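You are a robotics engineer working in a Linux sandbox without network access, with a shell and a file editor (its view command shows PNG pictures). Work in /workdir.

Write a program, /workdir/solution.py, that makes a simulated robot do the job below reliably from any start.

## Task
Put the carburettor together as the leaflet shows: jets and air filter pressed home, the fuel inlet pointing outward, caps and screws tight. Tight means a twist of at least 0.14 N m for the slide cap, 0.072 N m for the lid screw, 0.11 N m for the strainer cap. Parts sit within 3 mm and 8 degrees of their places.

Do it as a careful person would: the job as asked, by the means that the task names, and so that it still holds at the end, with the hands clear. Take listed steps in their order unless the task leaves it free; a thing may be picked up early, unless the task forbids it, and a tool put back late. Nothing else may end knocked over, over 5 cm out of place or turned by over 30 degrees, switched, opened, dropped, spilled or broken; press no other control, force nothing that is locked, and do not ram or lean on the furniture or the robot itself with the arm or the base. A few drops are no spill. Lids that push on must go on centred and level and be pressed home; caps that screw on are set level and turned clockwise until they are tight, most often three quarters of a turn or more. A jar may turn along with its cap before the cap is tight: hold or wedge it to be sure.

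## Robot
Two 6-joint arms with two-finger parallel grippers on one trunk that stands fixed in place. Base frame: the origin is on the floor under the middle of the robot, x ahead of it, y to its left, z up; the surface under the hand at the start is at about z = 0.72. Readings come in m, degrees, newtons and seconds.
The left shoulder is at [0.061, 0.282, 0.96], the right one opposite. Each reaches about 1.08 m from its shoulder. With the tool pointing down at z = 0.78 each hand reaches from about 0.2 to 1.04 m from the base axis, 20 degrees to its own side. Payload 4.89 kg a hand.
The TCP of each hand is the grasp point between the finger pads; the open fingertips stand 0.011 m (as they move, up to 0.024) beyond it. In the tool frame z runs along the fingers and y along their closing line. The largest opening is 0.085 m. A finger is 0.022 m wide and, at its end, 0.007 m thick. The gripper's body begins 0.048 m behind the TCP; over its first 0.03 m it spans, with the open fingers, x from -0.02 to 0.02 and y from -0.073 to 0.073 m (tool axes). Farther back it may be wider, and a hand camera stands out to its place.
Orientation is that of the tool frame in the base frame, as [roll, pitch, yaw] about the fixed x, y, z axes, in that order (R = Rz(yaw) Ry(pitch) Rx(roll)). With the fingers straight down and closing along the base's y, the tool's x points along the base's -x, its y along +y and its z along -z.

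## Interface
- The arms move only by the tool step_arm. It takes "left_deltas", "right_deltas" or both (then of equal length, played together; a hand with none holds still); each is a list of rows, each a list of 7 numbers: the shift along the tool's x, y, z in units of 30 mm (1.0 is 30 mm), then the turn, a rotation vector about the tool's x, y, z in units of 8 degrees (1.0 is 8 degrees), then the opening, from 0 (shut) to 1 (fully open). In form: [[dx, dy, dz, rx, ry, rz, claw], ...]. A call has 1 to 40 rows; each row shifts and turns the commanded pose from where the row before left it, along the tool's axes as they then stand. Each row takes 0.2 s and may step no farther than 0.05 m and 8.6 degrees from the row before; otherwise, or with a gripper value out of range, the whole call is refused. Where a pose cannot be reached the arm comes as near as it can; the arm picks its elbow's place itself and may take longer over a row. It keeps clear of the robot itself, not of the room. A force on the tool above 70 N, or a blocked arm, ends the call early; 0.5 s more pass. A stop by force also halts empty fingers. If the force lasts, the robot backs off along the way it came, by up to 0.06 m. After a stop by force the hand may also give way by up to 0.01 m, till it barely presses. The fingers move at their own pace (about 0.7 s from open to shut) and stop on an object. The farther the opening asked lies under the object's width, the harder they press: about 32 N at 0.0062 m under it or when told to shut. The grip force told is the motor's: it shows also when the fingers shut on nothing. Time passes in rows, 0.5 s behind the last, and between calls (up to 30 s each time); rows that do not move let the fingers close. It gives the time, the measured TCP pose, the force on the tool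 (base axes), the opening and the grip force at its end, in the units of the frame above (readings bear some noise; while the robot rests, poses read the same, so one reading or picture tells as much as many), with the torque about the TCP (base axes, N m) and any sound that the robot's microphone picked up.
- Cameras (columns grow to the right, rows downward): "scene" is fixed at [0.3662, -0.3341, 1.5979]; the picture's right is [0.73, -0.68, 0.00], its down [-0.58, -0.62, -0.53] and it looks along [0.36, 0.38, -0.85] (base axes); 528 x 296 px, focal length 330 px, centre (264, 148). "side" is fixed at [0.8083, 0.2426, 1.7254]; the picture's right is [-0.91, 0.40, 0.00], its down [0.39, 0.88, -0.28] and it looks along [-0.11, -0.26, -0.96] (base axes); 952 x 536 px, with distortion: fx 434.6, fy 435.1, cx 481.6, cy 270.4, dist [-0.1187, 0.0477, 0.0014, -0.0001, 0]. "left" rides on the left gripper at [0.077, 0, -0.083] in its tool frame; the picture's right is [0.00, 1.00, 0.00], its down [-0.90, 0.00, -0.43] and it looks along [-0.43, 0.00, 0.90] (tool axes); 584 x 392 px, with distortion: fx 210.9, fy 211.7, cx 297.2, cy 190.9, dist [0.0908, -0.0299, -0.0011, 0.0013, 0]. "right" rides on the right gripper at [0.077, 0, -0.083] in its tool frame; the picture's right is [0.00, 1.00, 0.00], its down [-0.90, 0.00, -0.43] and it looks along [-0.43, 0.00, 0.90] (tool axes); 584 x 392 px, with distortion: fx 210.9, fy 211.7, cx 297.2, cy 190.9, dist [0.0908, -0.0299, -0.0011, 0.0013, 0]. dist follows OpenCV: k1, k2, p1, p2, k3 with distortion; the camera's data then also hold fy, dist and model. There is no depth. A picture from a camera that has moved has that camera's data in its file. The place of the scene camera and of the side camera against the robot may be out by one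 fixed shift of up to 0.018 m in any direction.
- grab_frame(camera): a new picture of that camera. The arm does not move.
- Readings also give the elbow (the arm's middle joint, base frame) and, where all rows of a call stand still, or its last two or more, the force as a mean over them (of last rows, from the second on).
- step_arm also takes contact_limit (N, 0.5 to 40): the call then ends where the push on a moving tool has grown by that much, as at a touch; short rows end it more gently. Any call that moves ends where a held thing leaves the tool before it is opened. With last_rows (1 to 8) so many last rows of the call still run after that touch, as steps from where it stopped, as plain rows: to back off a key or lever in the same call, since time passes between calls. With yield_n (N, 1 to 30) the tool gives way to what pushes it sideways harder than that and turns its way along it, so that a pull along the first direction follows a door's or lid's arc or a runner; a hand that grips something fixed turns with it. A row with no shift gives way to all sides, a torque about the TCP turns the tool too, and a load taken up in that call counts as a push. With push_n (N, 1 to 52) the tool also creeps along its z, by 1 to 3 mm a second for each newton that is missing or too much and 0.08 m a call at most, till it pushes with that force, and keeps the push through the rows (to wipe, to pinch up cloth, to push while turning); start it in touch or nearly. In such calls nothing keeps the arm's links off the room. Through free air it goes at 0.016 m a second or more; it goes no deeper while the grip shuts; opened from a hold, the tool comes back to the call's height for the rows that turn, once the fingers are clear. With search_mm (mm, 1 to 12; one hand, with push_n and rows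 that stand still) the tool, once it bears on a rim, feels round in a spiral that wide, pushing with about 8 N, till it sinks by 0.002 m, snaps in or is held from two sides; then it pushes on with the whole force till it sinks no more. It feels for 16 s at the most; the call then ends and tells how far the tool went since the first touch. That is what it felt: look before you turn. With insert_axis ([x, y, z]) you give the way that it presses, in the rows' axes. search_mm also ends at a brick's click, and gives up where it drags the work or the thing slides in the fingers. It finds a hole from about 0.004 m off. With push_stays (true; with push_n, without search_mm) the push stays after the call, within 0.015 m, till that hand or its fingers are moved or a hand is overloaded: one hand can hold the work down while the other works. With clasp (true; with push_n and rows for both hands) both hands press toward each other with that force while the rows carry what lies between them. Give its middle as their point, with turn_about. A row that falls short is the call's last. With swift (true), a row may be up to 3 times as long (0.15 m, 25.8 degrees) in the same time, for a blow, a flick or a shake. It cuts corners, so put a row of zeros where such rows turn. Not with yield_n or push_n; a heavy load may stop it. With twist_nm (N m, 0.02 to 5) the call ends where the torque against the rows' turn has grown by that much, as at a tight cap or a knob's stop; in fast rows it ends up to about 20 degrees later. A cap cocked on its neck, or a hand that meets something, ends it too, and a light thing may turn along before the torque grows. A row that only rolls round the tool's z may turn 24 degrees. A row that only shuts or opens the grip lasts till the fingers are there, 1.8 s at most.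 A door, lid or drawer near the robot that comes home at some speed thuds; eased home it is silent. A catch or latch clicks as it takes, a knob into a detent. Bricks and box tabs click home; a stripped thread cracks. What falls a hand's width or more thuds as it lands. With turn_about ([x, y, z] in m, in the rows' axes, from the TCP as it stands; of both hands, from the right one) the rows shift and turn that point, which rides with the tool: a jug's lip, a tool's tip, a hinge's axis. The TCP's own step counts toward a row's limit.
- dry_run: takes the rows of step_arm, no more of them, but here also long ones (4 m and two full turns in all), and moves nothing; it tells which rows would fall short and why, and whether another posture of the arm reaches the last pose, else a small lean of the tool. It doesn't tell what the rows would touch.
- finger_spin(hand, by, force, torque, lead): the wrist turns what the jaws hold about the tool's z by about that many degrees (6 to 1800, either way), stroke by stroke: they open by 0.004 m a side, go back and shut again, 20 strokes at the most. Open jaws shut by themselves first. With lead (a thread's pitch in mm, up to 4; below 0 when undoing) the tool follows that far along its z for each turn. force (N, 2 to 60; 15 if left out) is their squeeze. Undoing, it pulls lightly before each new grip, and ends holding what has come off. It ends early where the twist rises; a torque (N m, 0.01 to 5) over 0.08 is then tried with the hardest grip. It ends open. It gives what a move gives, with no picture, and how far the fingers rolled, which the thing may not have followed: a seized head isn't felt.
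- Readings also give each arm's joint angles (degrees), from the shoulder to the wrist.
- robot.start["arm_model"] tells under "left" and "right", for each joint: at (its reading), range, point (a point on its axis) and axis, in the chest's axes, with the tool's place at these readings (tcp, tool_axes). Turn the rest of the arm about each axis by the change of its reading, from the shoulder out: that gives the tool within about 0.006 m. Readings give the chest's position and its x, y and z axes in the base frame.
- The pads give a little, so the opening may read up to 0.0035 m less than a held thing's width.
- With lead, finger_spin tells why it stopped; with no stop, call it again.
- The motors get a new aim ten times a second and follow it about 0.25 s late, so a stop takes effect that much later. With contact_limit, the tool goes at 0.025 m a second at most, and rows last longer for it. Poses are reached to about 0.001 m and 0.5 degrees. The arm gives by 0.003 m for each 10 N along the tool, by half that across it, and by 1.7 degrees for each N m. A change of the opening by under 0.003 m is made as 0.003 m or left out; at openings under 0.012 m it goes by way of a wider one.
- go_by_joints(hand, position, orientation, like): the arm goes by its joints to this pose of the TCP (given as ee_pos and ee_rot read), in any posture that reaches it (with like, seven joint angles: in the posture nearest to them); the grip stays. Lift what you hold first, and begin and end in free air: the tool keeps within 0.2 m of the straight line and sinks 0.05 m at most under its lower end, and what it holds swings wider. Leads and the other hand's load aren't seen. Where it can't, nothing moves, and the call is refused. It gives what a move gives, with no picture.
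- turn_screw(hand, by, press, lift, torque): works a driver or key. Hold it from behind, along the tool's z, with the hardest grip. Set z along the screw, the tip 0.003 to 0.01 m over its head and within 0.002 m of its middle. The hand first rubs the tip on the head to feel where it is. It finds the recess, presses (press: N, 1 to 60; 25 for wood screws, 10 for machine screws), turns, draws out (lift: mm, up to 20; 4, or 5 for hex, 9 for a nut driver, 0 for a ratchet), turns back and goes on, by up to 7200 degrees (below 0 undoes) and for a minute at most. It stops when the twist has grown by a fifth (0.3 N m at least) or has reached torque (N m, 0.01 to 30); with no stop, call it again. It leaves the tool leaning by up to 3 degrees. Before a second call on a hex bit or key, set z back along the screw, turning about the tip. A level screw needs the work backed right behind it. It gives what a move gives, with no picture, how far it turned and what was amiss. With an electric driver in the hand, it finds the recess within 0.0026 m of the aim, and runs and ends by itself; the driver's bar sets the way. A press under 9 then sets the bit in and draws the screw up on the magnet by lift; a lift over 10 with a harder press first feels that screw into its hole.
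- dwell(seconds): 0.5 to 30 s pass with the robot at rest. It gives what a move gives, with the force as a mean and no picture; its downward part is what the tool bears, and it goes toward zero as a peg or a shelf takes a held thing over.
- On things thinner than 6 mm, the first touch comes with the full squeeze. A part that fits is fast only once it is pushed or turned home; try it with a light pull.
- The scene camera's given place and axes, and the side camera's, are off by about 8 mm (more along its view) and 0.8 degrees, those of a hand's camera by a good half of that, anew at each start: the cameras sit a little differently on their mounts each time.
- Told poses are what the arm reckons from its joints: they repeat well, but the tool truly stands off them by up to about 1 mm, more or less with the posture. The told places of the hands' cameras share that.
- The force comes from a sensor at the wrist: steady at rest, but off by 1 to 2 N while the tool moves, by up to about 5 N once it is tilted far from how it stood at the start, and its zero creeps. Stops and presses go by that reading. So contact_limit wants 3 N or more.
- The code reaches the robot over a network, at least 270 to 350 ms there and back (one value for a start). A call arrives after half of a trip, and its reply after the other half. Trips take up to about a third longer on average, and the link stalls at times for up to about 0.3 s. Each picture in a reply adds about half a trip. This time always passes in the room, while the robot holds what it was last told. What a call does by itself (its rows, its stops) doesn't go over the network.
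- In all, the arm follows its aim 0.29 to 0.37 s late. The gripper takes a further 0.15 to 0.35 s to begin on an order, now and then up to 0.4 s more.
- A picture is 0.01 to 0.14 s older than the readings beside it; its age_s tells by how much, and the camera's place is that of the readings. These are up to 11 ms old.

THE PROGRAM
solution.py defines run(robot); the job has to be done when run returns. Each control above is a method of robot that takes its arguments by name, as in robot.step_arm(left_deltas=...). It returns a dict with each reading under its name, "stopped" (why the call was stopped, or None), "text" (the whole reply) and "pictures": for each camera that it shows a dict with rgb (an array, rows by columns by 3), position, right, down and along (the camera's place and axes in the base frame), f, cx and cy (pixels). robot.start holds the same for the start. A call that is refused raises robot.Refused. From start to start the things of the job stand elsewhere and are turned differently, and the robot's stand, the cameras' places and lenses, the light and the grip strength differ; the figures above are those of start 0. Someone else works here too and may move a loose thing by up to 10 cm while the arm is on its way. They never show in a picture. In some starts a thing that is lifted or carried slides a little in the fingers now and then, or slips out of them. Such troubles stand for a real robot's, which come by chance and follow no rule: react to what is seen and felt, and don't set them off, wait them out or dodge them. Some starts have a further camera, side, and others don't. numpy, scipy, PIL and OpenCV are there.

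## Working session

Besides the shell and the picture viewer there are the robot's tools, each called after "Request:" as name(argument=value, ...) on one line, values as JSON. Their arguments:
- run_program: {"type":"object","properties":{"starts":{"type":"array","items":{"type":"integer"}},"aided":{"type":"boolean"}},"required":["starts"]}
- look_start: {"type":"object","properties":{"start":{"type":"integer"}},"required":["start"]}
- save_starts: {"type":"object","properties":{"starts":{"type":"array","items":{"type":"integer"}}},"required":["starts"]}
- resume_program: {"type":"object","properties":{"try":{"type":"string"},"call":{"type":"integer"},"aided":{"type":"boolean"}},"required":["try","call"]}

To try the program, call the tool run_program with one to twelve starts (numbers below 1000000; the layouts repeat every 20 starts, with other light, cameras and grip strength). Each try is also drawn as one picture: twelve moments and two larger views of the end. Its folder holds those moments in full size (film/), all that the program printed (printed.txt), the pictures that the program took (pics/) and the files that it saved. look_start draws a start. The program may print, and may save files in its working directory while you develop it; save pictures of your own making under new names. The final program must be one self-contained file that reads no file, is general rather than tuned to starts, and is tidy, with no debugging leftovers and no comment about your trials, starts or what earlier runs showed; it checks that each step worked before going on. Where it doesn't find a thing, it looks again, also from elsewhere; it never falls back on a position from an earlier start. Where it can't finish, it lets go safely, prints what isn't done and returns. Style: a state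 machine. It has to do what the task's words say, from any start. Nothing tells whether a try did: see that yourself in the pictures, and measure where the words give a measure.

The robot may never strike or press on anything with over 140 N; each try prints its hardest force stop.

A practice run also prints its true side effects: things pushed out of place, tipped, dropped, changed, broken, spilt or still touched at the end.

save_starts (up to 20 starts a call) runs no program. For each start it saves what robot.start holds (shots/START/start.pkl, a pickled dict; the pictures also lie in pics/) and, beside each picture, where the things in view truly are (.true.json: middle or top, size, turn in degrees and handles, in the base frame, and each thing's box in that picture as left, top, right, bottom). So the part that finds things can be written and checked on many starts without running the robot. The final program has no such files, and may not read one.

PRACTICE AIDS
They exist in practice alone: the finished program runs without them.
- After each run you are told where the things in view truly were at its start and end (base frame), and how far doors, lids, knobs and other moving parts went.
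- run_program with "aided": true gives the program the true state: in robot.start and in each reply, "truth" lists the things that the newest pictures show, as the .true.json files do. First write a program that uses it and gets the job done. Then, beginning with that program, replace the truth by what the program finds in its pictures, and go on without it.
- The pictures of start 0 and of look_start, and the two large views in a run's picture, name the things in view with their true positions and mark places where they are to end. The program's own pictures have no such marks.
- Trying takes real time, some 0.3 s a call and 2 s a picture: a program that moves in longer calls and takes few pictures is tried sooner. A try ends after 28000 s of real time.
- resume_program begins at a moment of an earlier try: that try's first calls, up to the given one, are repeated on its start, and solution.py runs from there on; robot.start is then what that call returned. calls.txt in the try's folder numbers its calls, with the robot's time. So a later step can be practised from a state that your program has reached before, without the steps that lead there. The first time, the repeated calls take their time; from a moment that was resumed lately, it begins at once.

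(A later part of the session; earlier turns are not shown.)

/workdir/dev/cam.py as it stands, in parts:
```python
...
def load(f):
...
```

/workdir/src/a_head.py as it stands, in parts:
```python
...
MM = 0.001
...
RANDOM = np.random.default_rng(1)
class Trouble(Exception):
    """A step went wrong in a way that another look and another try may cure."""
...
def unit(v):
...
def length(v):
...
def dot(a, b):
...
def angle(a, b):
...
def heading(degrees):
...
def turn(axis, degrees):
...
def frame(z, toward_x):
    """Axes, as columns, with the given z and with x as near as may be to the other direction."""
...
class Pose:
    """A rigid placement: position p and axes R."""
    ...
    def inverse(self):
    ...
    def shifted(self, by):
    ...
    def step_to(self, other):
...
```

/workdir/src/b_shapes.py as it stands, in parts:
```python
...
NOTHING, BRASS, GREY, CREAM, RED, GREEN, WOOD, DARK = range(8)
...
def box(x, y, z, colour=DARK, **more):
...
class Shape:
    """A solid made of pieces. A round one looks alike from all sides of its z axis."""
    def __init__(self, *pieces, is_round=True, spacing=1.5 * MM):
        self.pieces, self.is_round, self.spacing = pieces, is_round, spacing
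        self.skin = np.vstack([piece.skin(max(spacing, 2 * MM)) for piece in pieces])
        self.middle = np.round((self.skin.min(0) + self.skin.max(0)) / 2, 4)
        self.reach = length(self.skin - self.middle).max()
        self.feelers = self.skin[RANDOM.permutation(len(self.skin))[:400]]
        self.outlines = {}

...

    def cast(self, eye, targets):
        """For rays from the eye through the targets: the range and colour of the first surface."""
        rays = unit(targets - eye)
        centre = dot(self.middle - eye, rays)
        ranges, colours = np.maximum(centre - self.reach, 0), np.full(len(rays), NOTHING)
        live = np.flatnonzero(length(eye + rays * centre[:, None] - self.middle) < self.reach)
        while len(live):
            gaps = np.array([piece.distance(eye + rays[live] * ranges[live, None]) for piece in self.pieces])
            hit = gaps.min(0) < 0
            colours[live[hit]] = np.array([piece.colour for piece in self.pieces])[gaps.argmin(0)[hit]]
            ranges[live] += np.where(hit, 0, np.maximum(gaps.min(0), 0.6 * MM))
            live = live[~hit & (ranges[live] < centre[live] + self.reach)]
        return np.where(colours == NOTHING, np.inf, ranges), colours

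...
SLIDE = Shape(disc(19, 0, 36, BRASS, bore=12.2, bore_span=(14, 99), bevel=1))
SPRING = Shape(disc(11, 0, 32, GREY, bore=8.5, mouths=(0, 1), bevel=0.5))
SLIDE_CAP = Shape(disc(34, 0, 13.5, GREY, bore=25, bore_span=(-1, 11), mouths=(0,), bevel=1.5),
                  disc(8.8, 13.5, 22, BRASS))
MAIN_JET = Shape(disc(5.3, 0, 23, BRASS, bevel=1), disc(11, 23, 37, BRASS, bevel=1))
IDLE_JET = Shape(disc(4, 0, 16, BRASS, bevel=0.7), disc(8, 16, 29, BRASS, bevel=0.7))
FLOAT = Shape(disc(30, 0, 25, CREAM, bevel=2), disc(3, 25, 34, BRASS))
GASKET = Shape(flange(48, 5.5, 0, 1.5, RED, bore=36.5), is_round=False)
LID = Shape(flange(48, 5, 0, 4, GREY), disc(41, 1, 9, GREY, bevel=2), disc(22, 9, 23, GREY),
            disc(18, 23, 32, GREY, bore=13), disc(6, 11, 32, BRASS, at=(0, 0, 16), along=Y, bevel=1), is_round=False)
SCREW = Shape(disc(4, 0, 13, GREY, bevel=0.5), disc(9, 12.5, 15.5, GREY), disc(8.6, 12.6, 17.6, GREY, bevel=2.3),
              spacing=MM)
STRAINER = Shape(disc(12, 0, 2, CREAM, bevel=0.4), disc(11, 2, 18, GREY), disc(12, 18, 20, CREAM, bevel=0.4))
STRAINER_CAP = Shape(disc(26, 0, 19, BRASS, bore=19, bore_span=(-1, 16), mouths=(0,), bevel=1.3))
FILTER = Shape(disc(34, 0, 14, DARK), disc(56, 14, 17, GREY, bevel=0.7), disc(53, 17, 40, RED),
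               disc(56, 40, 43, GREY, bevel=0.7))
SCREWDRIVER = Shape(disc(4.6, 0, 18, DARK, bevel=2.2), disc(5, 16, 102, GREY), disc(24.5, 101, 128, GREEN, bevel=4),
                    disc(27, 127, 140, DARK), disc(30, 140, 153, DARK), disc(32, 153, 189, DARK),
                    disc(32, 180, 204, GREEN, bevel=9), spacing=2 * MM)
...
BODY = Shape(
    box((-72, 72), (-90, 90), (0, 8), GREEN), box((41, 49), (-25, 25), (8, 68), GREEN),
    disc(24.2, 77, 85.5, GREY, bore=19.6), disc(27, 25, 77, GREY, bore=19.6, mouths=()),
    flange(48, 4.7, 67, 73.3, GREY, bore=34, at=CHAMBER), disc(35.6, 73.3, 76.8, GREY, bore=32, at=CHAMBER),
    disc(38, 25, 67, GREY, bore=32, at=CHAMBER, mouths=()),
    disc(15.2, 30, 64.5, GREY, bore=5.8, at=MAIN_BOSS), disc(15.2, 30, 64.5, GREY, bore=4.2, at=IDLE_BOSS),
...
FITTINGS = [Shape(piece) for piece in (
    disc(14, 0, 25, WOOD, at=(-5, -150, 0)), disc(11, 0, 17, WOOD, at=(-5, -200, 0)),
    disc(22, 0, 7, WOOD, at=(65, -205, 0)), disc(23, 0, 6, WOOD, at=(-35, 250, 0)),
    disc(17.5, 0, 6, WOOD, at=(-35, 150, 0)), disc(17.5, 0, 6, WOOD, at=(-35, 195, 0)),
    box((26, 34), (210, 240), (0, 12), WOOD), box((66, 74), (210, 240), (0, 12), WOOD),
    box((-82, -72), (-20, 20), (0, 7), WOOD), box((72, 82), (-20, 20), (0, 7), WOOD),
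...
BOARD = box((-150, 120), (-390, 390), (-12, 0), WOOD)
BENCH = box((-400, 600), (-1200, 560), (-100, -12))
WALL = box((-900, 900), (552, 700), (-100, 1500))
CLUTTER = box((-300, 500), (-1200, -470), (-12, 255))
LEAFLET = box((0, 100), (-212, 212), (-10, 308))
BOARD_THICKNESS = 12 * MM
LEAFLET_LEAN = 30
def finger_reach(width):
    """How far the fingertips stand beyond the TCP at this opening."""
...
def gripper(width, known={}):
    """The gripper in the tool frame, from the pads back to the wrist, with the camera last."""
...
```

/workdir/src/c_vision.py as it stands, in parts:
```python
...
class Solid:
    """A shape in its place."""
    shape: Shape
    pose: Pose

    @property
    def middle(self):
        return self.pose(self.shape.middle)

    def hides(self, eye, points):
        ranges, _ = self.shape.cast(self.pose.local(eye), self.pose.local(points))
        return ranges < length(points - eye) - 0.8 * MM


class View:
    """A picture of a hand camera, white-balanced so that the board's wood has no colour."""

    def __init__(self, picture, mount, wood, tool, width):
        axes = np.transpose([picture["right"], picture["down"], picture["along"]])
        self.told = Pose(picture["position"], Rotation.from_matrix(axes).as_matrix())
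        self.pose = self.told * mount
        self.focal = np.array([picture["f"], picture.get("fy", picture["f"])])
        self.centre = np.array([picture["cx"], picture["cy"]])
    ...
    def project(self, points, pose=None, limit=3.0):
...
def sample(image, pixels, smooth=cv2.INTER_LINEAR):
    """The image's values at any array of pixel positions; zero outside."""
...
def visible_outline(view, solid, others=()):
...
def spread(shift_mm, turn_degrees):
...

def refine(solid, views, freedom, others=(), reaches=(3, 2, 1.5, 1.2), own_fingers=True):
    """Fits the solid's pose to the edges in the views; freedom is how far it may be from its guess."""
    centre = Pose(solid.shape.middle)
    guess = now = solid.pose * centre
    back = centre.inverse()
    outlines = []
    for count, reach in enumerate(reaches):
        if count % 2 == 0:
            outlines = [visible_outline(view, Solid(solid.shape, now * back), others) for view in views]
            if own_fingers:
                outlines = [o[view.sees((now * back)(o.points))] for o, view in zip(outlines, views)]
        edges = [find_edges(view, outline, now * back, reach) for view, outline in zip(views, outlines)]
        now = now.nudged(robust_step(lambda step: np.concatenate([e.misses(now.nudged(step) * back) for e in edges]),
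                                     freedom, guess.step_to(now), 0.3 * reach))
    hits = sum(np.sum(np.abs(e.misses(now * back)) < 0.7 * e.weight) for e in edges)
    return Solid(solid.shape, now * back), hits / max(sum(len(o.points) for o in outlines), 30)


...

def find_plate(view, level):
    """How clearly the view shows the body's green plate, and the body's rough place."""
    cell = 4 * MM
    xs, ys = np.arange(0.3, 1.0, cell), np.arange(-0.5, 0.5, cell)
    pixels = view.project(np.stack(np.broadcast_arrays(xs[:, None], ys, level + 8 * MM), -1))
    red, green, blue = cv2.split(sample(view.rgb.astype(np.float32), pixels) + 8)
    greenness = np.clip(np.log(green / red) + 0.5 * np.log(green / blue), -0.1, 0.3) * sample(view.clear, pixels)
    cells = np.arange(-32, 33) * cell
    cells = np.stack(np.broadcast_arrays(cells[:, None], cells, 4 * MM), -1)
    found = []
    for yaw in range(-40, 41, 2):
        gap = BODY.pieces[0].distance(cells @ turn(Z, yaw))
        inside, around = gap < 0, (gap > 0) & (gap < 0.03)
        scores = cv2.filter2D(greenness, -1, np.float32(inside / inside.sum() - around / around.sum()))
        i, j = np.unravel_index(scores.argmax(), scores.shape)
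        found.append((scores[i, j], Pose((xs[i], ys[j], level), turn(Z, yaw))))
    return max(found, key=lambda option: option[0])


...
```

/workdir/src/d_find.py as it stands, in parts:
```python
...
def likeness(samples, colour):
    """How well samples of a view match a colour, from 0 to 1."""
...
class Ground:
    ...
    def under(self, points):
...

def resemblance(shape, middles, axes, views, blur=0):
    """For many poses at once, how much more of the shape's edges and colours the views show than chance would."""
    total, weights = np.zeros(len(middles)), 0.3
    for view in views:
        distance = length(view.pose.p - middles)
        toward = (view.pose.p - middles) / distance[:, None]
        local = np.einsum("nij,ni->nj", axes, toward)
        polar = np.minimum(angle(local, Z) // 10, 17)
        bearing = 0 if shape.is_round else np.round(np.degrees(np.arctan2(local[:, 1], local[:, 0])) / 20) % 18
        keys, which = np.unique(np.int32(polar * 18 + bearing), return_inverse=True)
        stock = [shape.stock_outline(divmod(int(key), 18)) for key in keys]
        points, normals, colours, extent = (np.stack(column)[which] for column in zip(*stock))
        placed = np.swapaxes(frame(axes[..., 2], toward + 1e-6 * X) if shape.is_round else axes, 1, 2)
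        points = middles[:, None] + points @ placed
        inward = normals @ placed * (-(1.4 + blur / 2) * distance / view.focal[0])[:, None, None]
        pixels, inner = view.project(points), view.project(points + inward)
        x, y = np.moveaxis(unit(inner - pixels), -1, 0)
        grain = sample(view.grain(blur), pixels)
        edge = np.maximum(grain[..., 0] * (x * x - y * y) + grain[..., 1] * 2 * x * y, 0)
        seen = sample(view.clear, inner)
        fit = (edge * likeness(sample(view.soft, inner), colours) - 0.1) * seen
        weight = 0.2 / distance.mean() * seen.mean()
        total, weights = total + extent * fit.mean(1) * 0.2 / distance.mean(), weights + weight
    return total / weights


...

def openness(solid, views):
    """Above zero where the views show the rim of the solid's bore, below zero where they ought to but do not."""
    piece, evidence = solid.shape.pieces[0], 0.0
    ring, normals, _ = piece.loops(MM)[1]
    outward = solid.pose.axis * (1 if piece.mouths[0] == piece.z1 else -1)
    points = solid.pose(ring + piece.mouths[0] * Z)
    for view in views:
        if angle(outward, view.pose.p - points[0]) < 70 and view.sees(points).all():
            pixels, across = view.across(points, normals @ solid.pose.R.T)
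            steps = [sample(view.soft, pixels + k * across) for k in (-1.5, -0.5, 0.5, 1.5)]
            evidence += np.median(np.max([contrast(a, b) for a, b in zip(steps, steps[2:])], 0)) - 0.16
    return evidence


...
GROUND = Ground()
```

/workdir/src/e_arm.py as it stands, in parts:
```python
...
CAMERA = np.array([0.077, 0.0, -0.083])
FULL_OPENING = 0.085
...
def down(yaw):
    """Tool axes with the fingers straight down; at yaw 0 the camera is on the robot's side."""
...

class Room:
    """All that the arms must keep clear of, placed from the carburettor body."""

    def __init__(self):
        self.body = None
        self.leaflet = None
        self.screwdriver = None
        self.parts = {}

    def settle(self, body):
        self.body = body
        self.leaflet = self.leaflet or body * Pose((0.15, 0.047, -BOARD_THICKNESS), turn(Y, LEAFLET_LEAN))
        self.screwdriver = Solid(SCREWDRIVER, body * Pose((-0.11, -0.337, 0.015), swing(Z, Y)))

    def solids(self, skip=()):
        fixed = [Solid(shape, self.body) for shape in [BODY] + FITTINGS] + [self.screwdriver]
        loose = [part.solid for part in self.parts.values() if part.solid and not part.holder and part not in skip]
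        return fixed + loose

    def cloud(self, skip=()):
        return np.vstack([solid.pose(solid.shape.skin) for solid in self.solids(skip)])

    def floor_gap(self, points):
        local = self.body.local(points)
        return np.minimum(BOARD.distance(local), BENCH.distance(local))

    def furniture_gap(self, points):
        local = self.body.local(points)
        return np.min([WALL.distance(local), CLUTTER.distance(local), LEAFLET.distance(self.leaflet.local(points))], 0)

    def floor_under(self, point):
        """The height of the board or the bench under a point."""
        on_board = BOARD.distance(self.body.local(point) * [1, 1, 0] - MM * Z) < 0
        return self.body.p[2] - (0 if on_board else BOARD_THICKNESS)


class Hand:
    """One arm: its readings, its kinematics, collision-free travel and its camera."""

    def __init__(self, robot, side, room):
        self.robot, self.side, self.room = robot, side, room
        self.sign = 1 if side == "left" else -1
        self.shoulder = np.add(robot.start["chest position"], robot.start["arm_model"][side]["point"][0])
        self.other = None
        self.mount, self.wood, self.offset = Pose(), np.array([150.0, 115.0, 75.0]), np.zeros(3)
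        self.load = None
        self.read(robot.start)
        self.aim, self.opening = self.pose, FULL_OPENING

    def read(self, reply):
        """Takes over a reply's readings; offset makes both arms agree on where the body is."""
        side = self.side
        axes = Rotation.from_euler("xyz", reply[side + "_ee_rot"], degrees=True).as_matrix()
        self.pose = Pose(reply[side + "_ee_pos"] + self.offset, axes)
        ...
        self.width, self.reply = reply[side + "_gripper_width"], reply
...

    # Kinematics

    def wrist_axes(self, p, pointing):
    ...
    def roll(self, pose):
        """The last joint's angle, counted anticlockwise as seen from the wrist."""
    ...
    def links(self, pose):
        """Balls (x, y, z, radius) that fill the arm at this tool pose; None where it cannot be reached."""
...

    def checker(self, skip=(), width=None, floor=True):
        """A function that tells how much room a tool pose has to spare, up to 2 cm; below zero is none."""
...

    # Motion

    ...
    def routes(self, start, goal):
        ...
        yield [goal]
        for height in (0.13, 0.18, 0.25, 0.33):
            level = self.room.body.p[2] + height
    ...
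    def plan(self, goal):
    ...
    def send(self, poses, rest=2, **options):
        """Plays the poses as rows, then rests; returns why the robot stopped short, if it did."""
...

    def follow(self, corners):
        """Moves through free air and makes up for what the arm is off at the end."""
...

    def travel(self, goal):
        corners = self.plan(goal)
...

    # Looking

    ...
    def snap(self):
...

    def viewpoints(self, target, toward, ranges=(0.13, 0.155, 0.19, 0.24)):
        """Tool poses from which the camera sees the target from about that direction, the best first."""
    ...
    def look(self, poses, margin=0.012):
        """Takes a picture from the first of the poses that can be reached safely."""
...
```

```bash
cd /workdir && sed -i 's/zip(steps, steps\[2:\])\], 0)) - 0.16/zip(steps, steps[2:])], 0)) - 0.2/' src/d_find.py && python3 - <<'E'
p='src/c_vision.py'; s=open(p).read()
s=s.replace('''    def hides(self, eye, points):''','''    @property
    def skin(self):
        return self.pose(self.shape.skin)

    def flipped(self):
        return Solid(self.shape, self.pose * Pose(2 * self.shape.middle, turn(X, 180)))

    def hides(self, eye, points):''')
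s=s.replace('''def refine(solid, views, freedom, others=(), reaches=(3, 2, 1.5, 1.2), own_fingers=True):
    """Fits the solid's pose to the edges in the views; freedom is how far it may be from its guess."""
''','''def refine(solid, views, freedom, others=(), reaches=(3, 2, 1.5, 1.2), own_fingers=True):
    """Fits the solid's pose to the edges in the views; also gives the share of its edges that were found."""
''')
s=s.replace("\n\n\n\ndef find_plate","\n\n\ndef find_plate")
open(p,'w').write(s)

p='src/d_find.py'; s=open(p).read()
s=s.replace('''def resemblance(shape''','''def edge_fit(view, points, normals, colours, blur):
    """For outlines in many poses: how well each point lies on an edge of its colour, and whether it is in sight."""
    inward = normals * (-(1.4 + blur / 2) * length(view.pose.p - points[:, :1]) / view.focal[0])[..., None]
    pixels, inner = view.project(points), view.project(points + inward)
    x, y = np.moveaxis(unit(inner - pixels), -1, 0)
    grain = sample(view.grain(blur), pixels)
    edge = np.maximum(grain[..., 0] * (x * x - y * y) + grain[..., 1] * 2 * x * y, 0)
    return edge * likeness(sample(view.soft, inner), colours) - 0.1, sample(view.clear, inner)


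def resemblance(shape''')
s=s.replace('''        points = middles[:, None] + points @ placed
        inward = normals @ placed * (-(1.4 + blur / 2) * distance / view.focal[0])[:, None, None]
        pixels, inner = view.project(points), view.project(points + inward)
        x, y = np.moveaxis(unit(inner - pixels), -1, 0)
        grain = sample(view.grain(blur), pixels)
        edge = np.maximum(grain[..., 0] * (x * x - y * y) + grain[..., 1] * 2 * x * y, 0)
        seen = sample(view.clear, inner)
        fit = (edge * likeness(sample(view.soft, inner), colours) - 0.1) * seen
        weight = 0.2 / distance.mean() * seen.mean()
        total, weights = total + extent * fit.mean(1) * 0.2 / distance.mean(), weights + weight
''','''        fit, seen = edge_fit(view, middles[:, None] + points @ placed, normals @ placed, colours, blur)
        nearness = 0.2 / distance.mean()
        total, weights = total + extent * nearness * np.mean(fit * seen, 1), weights + nearness * seen.mean()
''')
s=s.replace('''def openness(''','''def track(solid, fingers, views, screens):
    """Finds a held part again; it may have slid or swivelled between the pads. Also gives the share of edges found."""
    tool = fingers.pose
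    pivot = tool(finger_reach(0) * Z - 5 * MM * Z)
    outlines = [visible_outline(view, solid, screens) for view in views]
    outlines = [outline[::len(outline.points) // 80 + 1] for outline in outlines]
    usual = np.array([4 * MM, 0.6 * MM, 4 * MM, np.radians(min(10, 5 * MM / solid.shape.reach * 60))])
    steps = np.zeros((1, 4))
    for shrink, blur, survivors in ((1.0, 2, 30), (0.4, 1.5, 20), (0.25, 1, 10), (0.15, 0.5, 5), (0.08, 0, 1)):
        steps = np.repeat(steps, 600 // len(steps), 0)
        steps = np.vstack([np.zeros(4), steps + RANDOM.normal(size=steps.shape) * usual * shrink])
        turns = Rotation.from_rotvec(steps[:, 3:] * tool.R[:, 1]).as_matrix().swapaxes(1, 2)
        shifts = pivot + steps[:, :3] @ tool.R.T
        merit = -0.02 * np.minimum(length(steps / usual * 4), 3)
        for view, outline in zip(views, outlines):
            if len(outline.points) > 5:
                points = (solid.pose(outline.points) - pivot) @ turns + shifts[:, None]
                merit += edge_fit(view, points, outline.normals @ solid.pose.R.T @ turns, outline.inner, blur)[0].mean(1)
        best = np.argsort(-merit)[:survivors]
        steps, moved = steps[best], Pose(shifts[best[0]], turns[best[0]].T) * Pose(-pivot) * solid.pose
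    return refine(Solid(solid.shape, moved), views, spread(1, 1.5), screens, (2, 1.5, 1.2, 1.2), own_fingers=False)


def openness(''')
open(p,'w').write(s)

p='src/e_arm.py'; s=open(p).read()
a=s.index('class Room:'); b=s.index('class Hand:')
s=s[:a]+'''class Room:
    """All that the arms must keep clear of, placed from the carburettor body."""

    def __init__(self, parts):
        self.body = self.leaflet = None
        self.parts = parts

    def solids(self, skip=()):
        fixed = [Solid(shape, self.body) for shape in [BODY] + FITTINGS]
        return fixed + [part.solid for part in self.parts if part.solid and not part.holder and part not in skip]

    def cloud(self, skip=()):
        return np.vstack([solid.skin for solid in self.solids(skip)])

    def floor_gap(self, points):
        local = self.body.local(points)
        return np.min([piece.distance(local) for piece in (BOARD, BENCH, BODY.pieces[0])], 0)

    def furniture_gap(self, points):
        local = self.body.local(points)
        return np.min([WALL.distance(local), CLUTTER.distance(local), LEAFLET.distance(self.leaflet.local(points))], 0)

    def height(self, point):
        """How high a point is over the board."""
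        return self.body.local(point)[..., 2]

    def headroom(self, points):
        """How far the points may sink before one of them meets the ground."""
        local = self.body.local(points)
        return min(np.min(local[:, 2] - GROUND.under(local + 1.5 * MM * side)) for side in (X, -X, Y, -Y))


'''+s[b:]
a=s.index('    def checker('); b=s.index('    # Motion')
s=s[:a]+'''    def checker(self, skip=(), width=None, floor=True, carrying=True, rival_pose=None, meeting=False):
        """A function that tells how much room a tool pose has to spare, up to 2 cm; below zero is none."""
        room, other, shape = self.room, self.other, gripper(self.width if width is None else width)
        cloud, rival_pose = room.cloud(skip), rival_pose or other.pose
        rival_arm, rival_hand = other.links(rival_pose), rival_pose(gripper(other.width).skin)
        if other.load and not meeting:
            rival_hand = np.vstack([rival_hand, rival_pose(other.load.skin)])

        def spare(pose):
            balls = self.links(pose)
            if balls is None:
                return -1.0
            centres, radii, skin = balls[:, :3], balls[:, 3], pose(shape.skin)
            gaps = [0.02, np.min(np.minimum(room.furniture_gap(centres), room.floor_gap(centres)) - radii) - 8 * MM,
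                    room.furniture_gap(skin).min() - 2 * MM,
                    room.floor_gap(skin if floor else skin[shape.skin[:, 2] < -0.01]).min(),
                    np.min(length(skin[::4, None] - centres[6:14]) - radii[6:14]) - 0.02,
                    np.min(length(rival_hand[::9, None] - centres) - radii) - 0.02,
                    shape.gap_to(pose.local(rival_hand)) - (0 if meeting else 8 * MM)]
            if rival_arm is not None:
                gaps += [np.min(length(centres[:, None] - rival_arm[:, :3]) - radii[:, None] - rival_arm[:, 3]) - 0.025,
                         np.min(shape.distance(pose.local(rival_arm[:, :3])) - rival_arm[:, 3]) - 0.02]
            if min(gaps) < -0.02:
                return min(gaps)
            gaps.append(shape.gap_to(pose.local(cloud)))
            low = balls[room.height(centres) - radii < 0.15]
            if len(low):
                gaps.append(np.min(length(cloud[::15, None] - low[:, :3]) - low[:, 3]) - 8 * MM)
            if self.load and carrying:
                carried = Solid(self.load.shape, pose * self.load.pose)
                gaps += [room.floor_gap(carried.skin[::3]).min(), room.furniture_gap(carried.skin[::3]).min(),
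                         carried.shape.gap_to(carried.pose.local(cloud)),
                         carried.shape.gap_to(carried.pose.local(rival_hand))]
            return min(gaps)

        return spare

'''+s[b:]
s=s.replace("for height in (0.13, 0.18, 0.25, 0.33):","for height in (0.15, 0.19, 0.25, 0.33, 0.4):")
s=s.replace('''        self.load = None
        self.read''','''        self.load, self.grip = None, None
        self.read''')
s=s.replace('''    # Kinematics
''','''    @property
    def fingers(self):
        return Solid(gripper(self.width), self.pose)

    @property
    def tips(self):
        return self.pose(finger_reach(self.width) * Z)

    @property
    def held(self):
        return Solid(self.load.shape, self.pose * self.load.pose)

    def hold(self, solid):
        self.load = Solid(solid.shape, self.pose.inverse() * solid.pose)

    # Kinematics
''')
a=s.index('    def follow('); b=s.index('    def travel(')
s=s[:a]+'''    def follow(self, corners, tolerance=0.7 * MM):
        """Moves through free air and makes up for what the arm is off at the end."""
        poses, start = [], self.aim
        for corner in corners:
            if length(start.step_to(corner)) > 1e-4:
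                leg = self.leg(start, corner)
                poses += leg[:-1] + self.leg(([start] + leg)[-2], corner, 0.012) + [corner]
            start = corner
        stopped = self.send(poses)
        for attempt in range(4):
            error = self.pose.step_to(corners[-1])
            if stopped or length(error[:3]) > 0.03:
                self.aim = self.pose
                raise Trouble(f"the {self.side} arm did not get through: {stopped or 'it fell short'}")
            if attempt == 3 or length(error[:3]) < tolerance and length(error[3:]) < np.radians(0.4):
                break
            self.aim = self.pose
            stopped = self.send(self.leg(self.aim, corners[-1]))

'''+s[b:]
a=s.index('    def travel('); b=s.index('    # Looking')
s=s[:a]+'''    def travel(self, goal, tolerance=0.7 * MM):
        corners = self.plan(goal)
        if corners is None:
            raise Trouble(f"no clear way for the {self.side} arm")
        self.follow(corners, tolerance)

    def slide(self, by, step=0.01, **options):
        """A straight move without planning, for use close to the work."""
        count = int(length(by) / step) + 1
        return self.send([self.aim.shifted(np.multiply(by, (k + 1) / count)) for k in range(count)], **options)

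    def feel(self, by, force=4.0, step=0.004):
        """A slow straight move that ends at a touch; tells whether there was one."""
        return self.slide(by, step, contact_limit=force) is not None

    def twist(self, degrees, step=20, **options):
        """Rolls the tool clockwise as seen from the wrist."""
        count = int(abs(degrees) / step) + 1
        return self.send([self.aim * Pose(R=turn(Z, degrees * (k + 1) / count)) for k in range(count)], **options)

    def set_opening(self, width):
        width = float(np.clip(width, 0, FULL_OPENING))
        if width != self.opening:
            self.opening = width
            self.send([], 3)

    def park(self):
        place = Pose((0.38, 0.32 * self.sign, 1.04), down(0))
        if length(self.pose.step_to(place)) > 0.03:
            self.travel(place, 0.02)

'''+s[b:]
a=s.index('    def viewpoints(')
s=s[:a]+'''    def look(self, poses, margin=0.01):
        """Takes a picture from the first of the poses that can be reached safely."""
        spare = self.checker()
        for pose in itertools.islice((pose for pose in poses if spare(pose) >= margin), 4):
            corners = self.plan(pose)
            if corners:
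                self.follow(corners, 0.01)
                return self.snap()
        return None

    def look_at(self, points, directions, skip=()):
        """Takes a close picture of the points, from an early one of the directions if the view is open."""
        target, options = points.mean(0), []
        screens = self.room.solids(skip) + [self.other.fingers, Solid(LEAFLET_SHAPE, self.room.leaflet)]
        for rank, toward in enumerate(directions):
            hidden = np.any([screen.hides(target + 0.15 * toward, points) for screen in screens], 0).mean()
            for distance, bearing, off_axis in itertools.product((0.13, 0.15, 0.18, 0.22), range(1, 360, 30), (0, 12, 24)):
                axes = frame(-toward, heading(bearing)) @ turn(Y, off_axis)
                pose = Pose(target + distance * toward - axes @ CAMERA, axes)
                cost = (distance / 0.02 + max(angle(pose.axis, -Z) - 20, 0) / 15 + abs(off_axis - 12) / 24
                        + abs(self.roll(pose) - self.roll(self.aim)) / 120 + rank / 3 + 6 * hidden)
                options.append((cost, pose))
        return self.look(pose for _, pose in sorted(options, key=lambda option: option[0]))
'''
open(p,'w').write(s)

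p='src/b_shapes.py'; s=open(p).read()
s=s.replace('''        self.feelers = ''','''        self.bounds = self.skin.min(0) - 0.02, self.skin.max(0) + 0.02
        self.feelers = ''')
s=s.replace('''    def cast(self''','''    def gap_to(self, points):
        """The distance to the nearest of the points, up to 2 cm."""
        near = points[np.all((points > self.bounds[0]) & (points < self.bounds[1]), 1)]
        return min(0.02, self.distance(near).min()) if len(near) else 0.02

    def cast(self''')
s=s.replace('''        self.skin = np.vstack([piece.skin(max(spacing, 2 * MM)) for piece in pieces])
''','''        self.skin = np.vstack([piece.skin(np.clip(np.max(piece.size) / 3, 2 * MM, max(spacing, 2 * MM)))
                               for piece in pieces])
''')
s=s.replace('''LEAFLET = box((0, 100), (-212, 212), (-10, 308))
''','''LEAFLET = box((0, 100), (-212, 212), (-2, 308))
LEAFLET_SHAPE = Shape(LEAFLET, spacing=50 * MM)
''')
open(p,'w').write(s)
E
cat > src/f_parts.py <<'E'


# -------------------------------------------------------------------------------- parts and grips

DROP, PRESS, CAP, FLANGE, TOOL = "drop", "press", "cap", "flange", "tool"
READY, PASSING, ROUGH = "ready", "passing", "rough"
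PAD = 11 * MM


@dataclass(eq=False)
class Part:
    """A loose thing: how it looks, how it is gripped and where it belongs. Heights count from its foot."""
    name: str
    shape: Shape
    colour: int             # the colour that first gives it away
    spot_height: float      # how high that colour stands over the ground
    tilts: tuple            # how it may rest on flat ground, in degrees from upright
    top: tuple              # for the grip from above: where the fingertips end, and its width there
    stem: tuple             # for the grip that passes it on: where the fingers end, and its width there
    belly: tuple            # where it is easiest to take, and its width there
    fit: str                # how it is secured
    seat: tuple             # where its foot belongs, in the body's frame
    entry: float            # how high its foot is as it first meets the carburettor
    release: float          # how high its foot is as the fingers let go
    crown: float            # how high a fingertip is that touches it once it is home
    torque: float = 0.0     # the twist that it is tightened to
    two_ended: bool = False
    solid: Solid = None     # where it was last seen
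    holder: "Hand" = None
    done: bool = False

    def __post_init__(self):
        for name in ("spot_height", "top", "stem", "belly", "seat", "entry", "release", "crown"):
            setattr(self, name, np.multiply(getattr(self, name), MM))


def make_parts():
    """The parts in the leaflet's order."""
    screws = [Part(f"{side} lid screw", SCREW, GREY, 4, (80, 180), (12.7, 9), (11, 4), (14.5, 9),
                   DROP, (x, 54, 66.3), 79, 69, 86) for side, x in (("near", -30), ("far", 30))]
    return [
        Part("throttle slide", SLIDE, BRASS, 16, (0, 90, 180), (26, 19), (23, 19), (18, 19),
             DROP, (0, 0, 42), 85.5, 61, 85.5),
        Part("spring", SPRING, GREY, 12, (0, 90), (22, 11), (20, 11), (16, 11),
             DROP, (0, 0, 56), 85.5, 65, 88, two_ended=True),
        Part("slide cap", SLIDE_CAP, GREY, 12, (0, 146), (4, 34), (6, 34), (7, 34),
             CAP, (0, 0, 78), 88, 81, 100, 0.2),
        Part("main jet", MAIN_JET, BRASS, 5, (84,), (26, 11), (21.5, 5.3), (30, 11),
             PRESS, (14, -34, 41.5), 64.5, 48, 78.5),
        Part("idle jet", IDLE_JET, BRASS, 4, (90,), (18.5, 8), (14.5, 4), (22.5, 8),
             PRESS, (-14, -34, 48.5), 64.5, 55, 77.5),
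        Part("float", FLOAT, CREAM, 20, (0, 90), (16, 30), (13, 30), (12, 30),
             DROP, (0, 54, 40), 76.8, 62.5, 74),
        Part("gasket", GASKET, RED, 8, (0,), (-5, 48), (0, 48), (0, 48),
             FLANGE, (0, 54, 73.3), 78.5, 78.8, 76.8, two_ended=True),
        Part("lid", LID, GREY, 8, (0,), (23.5, 18), (0, 48), (28, 18),
             FLANGE, (0, 54, 74.8), 76.8, 74.8, 106.8),
        *screws,
        Part("screwdriver", SCREWDRIVER, GREEN, 22, (90,), (164, 32), (152, 28), (140, 28),
             TOOL, (0, 0, 0), 0, 0, 0, 0.11),
        Part("strainer", STRAINER, CREAM, 12, (0, 90), (12, 12), (10, 12), (10, 12),
             DROP, (0, 54, 87), 106.8, 96.3, 107, two_ended=True),
        Part("strainer cap", STRAINER_CAP, BRASS, 12, (0, 90, 180), (8, 26), (6, 26), (9.5, 26),
             CAP, (0, 54, 98), 106.8, 101, 117, 0.16),
        Part("air filter", FILTER, GREY, 40, (0, 90), (30, 56), (26, 56), (28, 56),
             PRESS, (-52, 0, 60), 72.3, 68, 103)]


@dataclass
class Grip:
    """A way to take a part: what it serves, the tool's pose and the widths shut and open."""
    purpose: str
    pose: Pose
    width: float
    cost: float = 0.0
    opening: float = 0.0
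    grounded: bool = False


def tips_at(point, axes, width):
    """The tool pose that puts the middle between the fingertips at a point."""
    return Pose(point - finger_reach(width) * axes[:, 2], axes)


def ready_grips(part, solid):
    """Grips along the part's axis, with which it can be fitted."""
    height, width = part.top
    if part.shape is GASKET:
        ways = [(spin + flip, shift) for spin in (-20, 20) for flip in (0, 180) for shift in (-5 * MM, 5 * MM)]
    else:
        ways = [(spin, 0.0) for spin in range(0, 360, 15)]
    for spin, shift in ways:
        along = solid.pose.R @ heading(spin)
        yield Grip(READY, tips_at(solid.pose(height * Z) + shift * along, frame(-solid.pose.axis, along), width), width)


def foot_grips(part, solid):
    """Grips on the foot of a part that stands on its head."""
    height, width = part.stem
    for spin in range(0, 360, 15):
        axes = frame(solid.pose.axis, solid.pose.R @ heading(spin))
        yield Grip(PASSING, tips_at(solid.pose(min(height, 12 * MM) * Z), axes, width), width)


def crosswise(axis, leans, pitches):
    """Tool axes, near to straight down, whose fingers close across an axis; each with its lean and pitch."""
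    level = unit(np.cross(Z, axis + 1e-6 * X))
    for lean, pitch, flip in itertools.product(leans, pitches, (1, -1)):
        closing = flip * turn(axis, lean) @ level
        pointing = turn(closing, pitch) @ unit(dot(Z, closing) * closing - Z)
        yield frame(pointing, np.cross(closing, pointing)), lean, pitch


def sunk(grip, room, deepest):
    """Pushes a grip along the fingers as far as the ground allows, and tells how far that is."""
    fingers = np.vstack([gripper(width).skin for width in (grip.width, grip.width + 10 * MM)])
    fingers = fingers[fingers[:, 2] > 0]
    depth = min(deepest, (room.headroom(grip.pose(fingers)) - 0.3 * MM) / -grip.pose.axis[2])
    grip.pose, grip.grounded = grip.pose.shifted(depth * grip.pose.axis), depth < deepest
    return depth


def stem_grips(part, solid, room):
    """Grips across a lying part that leave its head free for the other hand."""
    height, width = part.stem
    axis = solid.pose.axis
    for axes, lean, pitch in crosswise(axis, (0, 8, -8, 16, -16, 26, -26), (0, 8, -8, 16, -16, 26, -26, 38, -38)):
        rise = -dot(axis, axes[:, 2])
        if abs(rise) < 0.3:
            edge = solid.pose((height - 12 * MM * max(rise, 0) - 3 * MM * abs(rise)) * Z)
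            grip = Grip(PASSING, tips_at(edge - PAD * np.sign(dot(axis, axes[:, 0])) * axes[:, 0], axes, width), width)
            depth = sunk(grip, room, width / 3 + 3 * MM)
            depth = min(depth, depth - 6 * MM * rise)
            grip.cost = (abs(lean) + abs(pitch)) / 16 + 3 * abs(rise) + 2 * max(2 - depth / MM, 0)
            if depth > 0.9 * MM:
                yield grip


def rough_grips(part, solid, room):
    """Any grips that will do to lift a part out of an awkward place."""
    height, width = part.belly
    axis, extent = solid.pose.axis, np.ptp(part.shape.skin[:, 2])
    ways = [(axes, solid.pose(height * Z), width, abs(lean) + abs(pitch))
            for axes, lean, pitch in crosswise(axis, (0, 12, -12, 24, -24), (0, 15, -15))]
    if abs(axis[2]) < 0.3 and extent < 0.06:
        ways += [(frame(turn(axis, lean) @ -Z, flip * np.cross(axis, Z)), solid.middle, extent, 20 + abs(lean))
                 for lean in (0, 15, -15) for flip in (1, -1)]
    for (axes, point, width, slant), shift in itertools.product(ways, (0, 4, -4, 7.5, -7.5)):
        grip = Grip(ROUGH, tips_at(point + shift * MM * axes[:, 0], axes, width), width, slant / 16 + abs(shift) / 5)
        if sunk(grip, room, 5 * MM) > 1.5 * MM:
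            yield grip


def lies_between(grip, solid):
    """Whether the pads would close on the part at the expected width and on nothing wider."""
    x, y, z = grip.pose.local(solid.skin).T
    between = (np.abs(x) < PAD) & (z < finger_reach(grip.width))
    return between.any() and np.abs(y[between]).max() < grip.width / 2 + 2.2 * MM


def best_grip(hand, part, grips):
    """The grip with the most room around it, and how wide to open for it; None if there is no room."""
    best, best_merit = None, -np.inf
    checkers = {}
    for grip in sorted(grips, key=lambda grip: grip.cost):
        if best_merit >= 8 - grip.cost:
            break
        if not lies_between(grip, part.solid):
            continue
        for slack in (12 * MM, 8 * MM, 5 * MM):
            opening = min(grip.width + slack, FULL_OPENING)
            if opening not in checkers:
                checkers[opening] = hand.checker([part], opening, floor=not grip.grounded)
            spare = min(checkers[opening](grip.pose.shifted(-back * grip.pose.axis)) for back in (0, 0.015, 0.04))
            merit = min(spare / MM, 5) + slack / (4 * MM) - grip.cost
            if spare > 0.6 * MM and merit > best_merit:
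                best, best_merit, grip.opening = grip, merit, opening
            if spare > 5 * MM or spare < -5 * MM:
                break
    return best
E
echo
```

```text
(no output)
```

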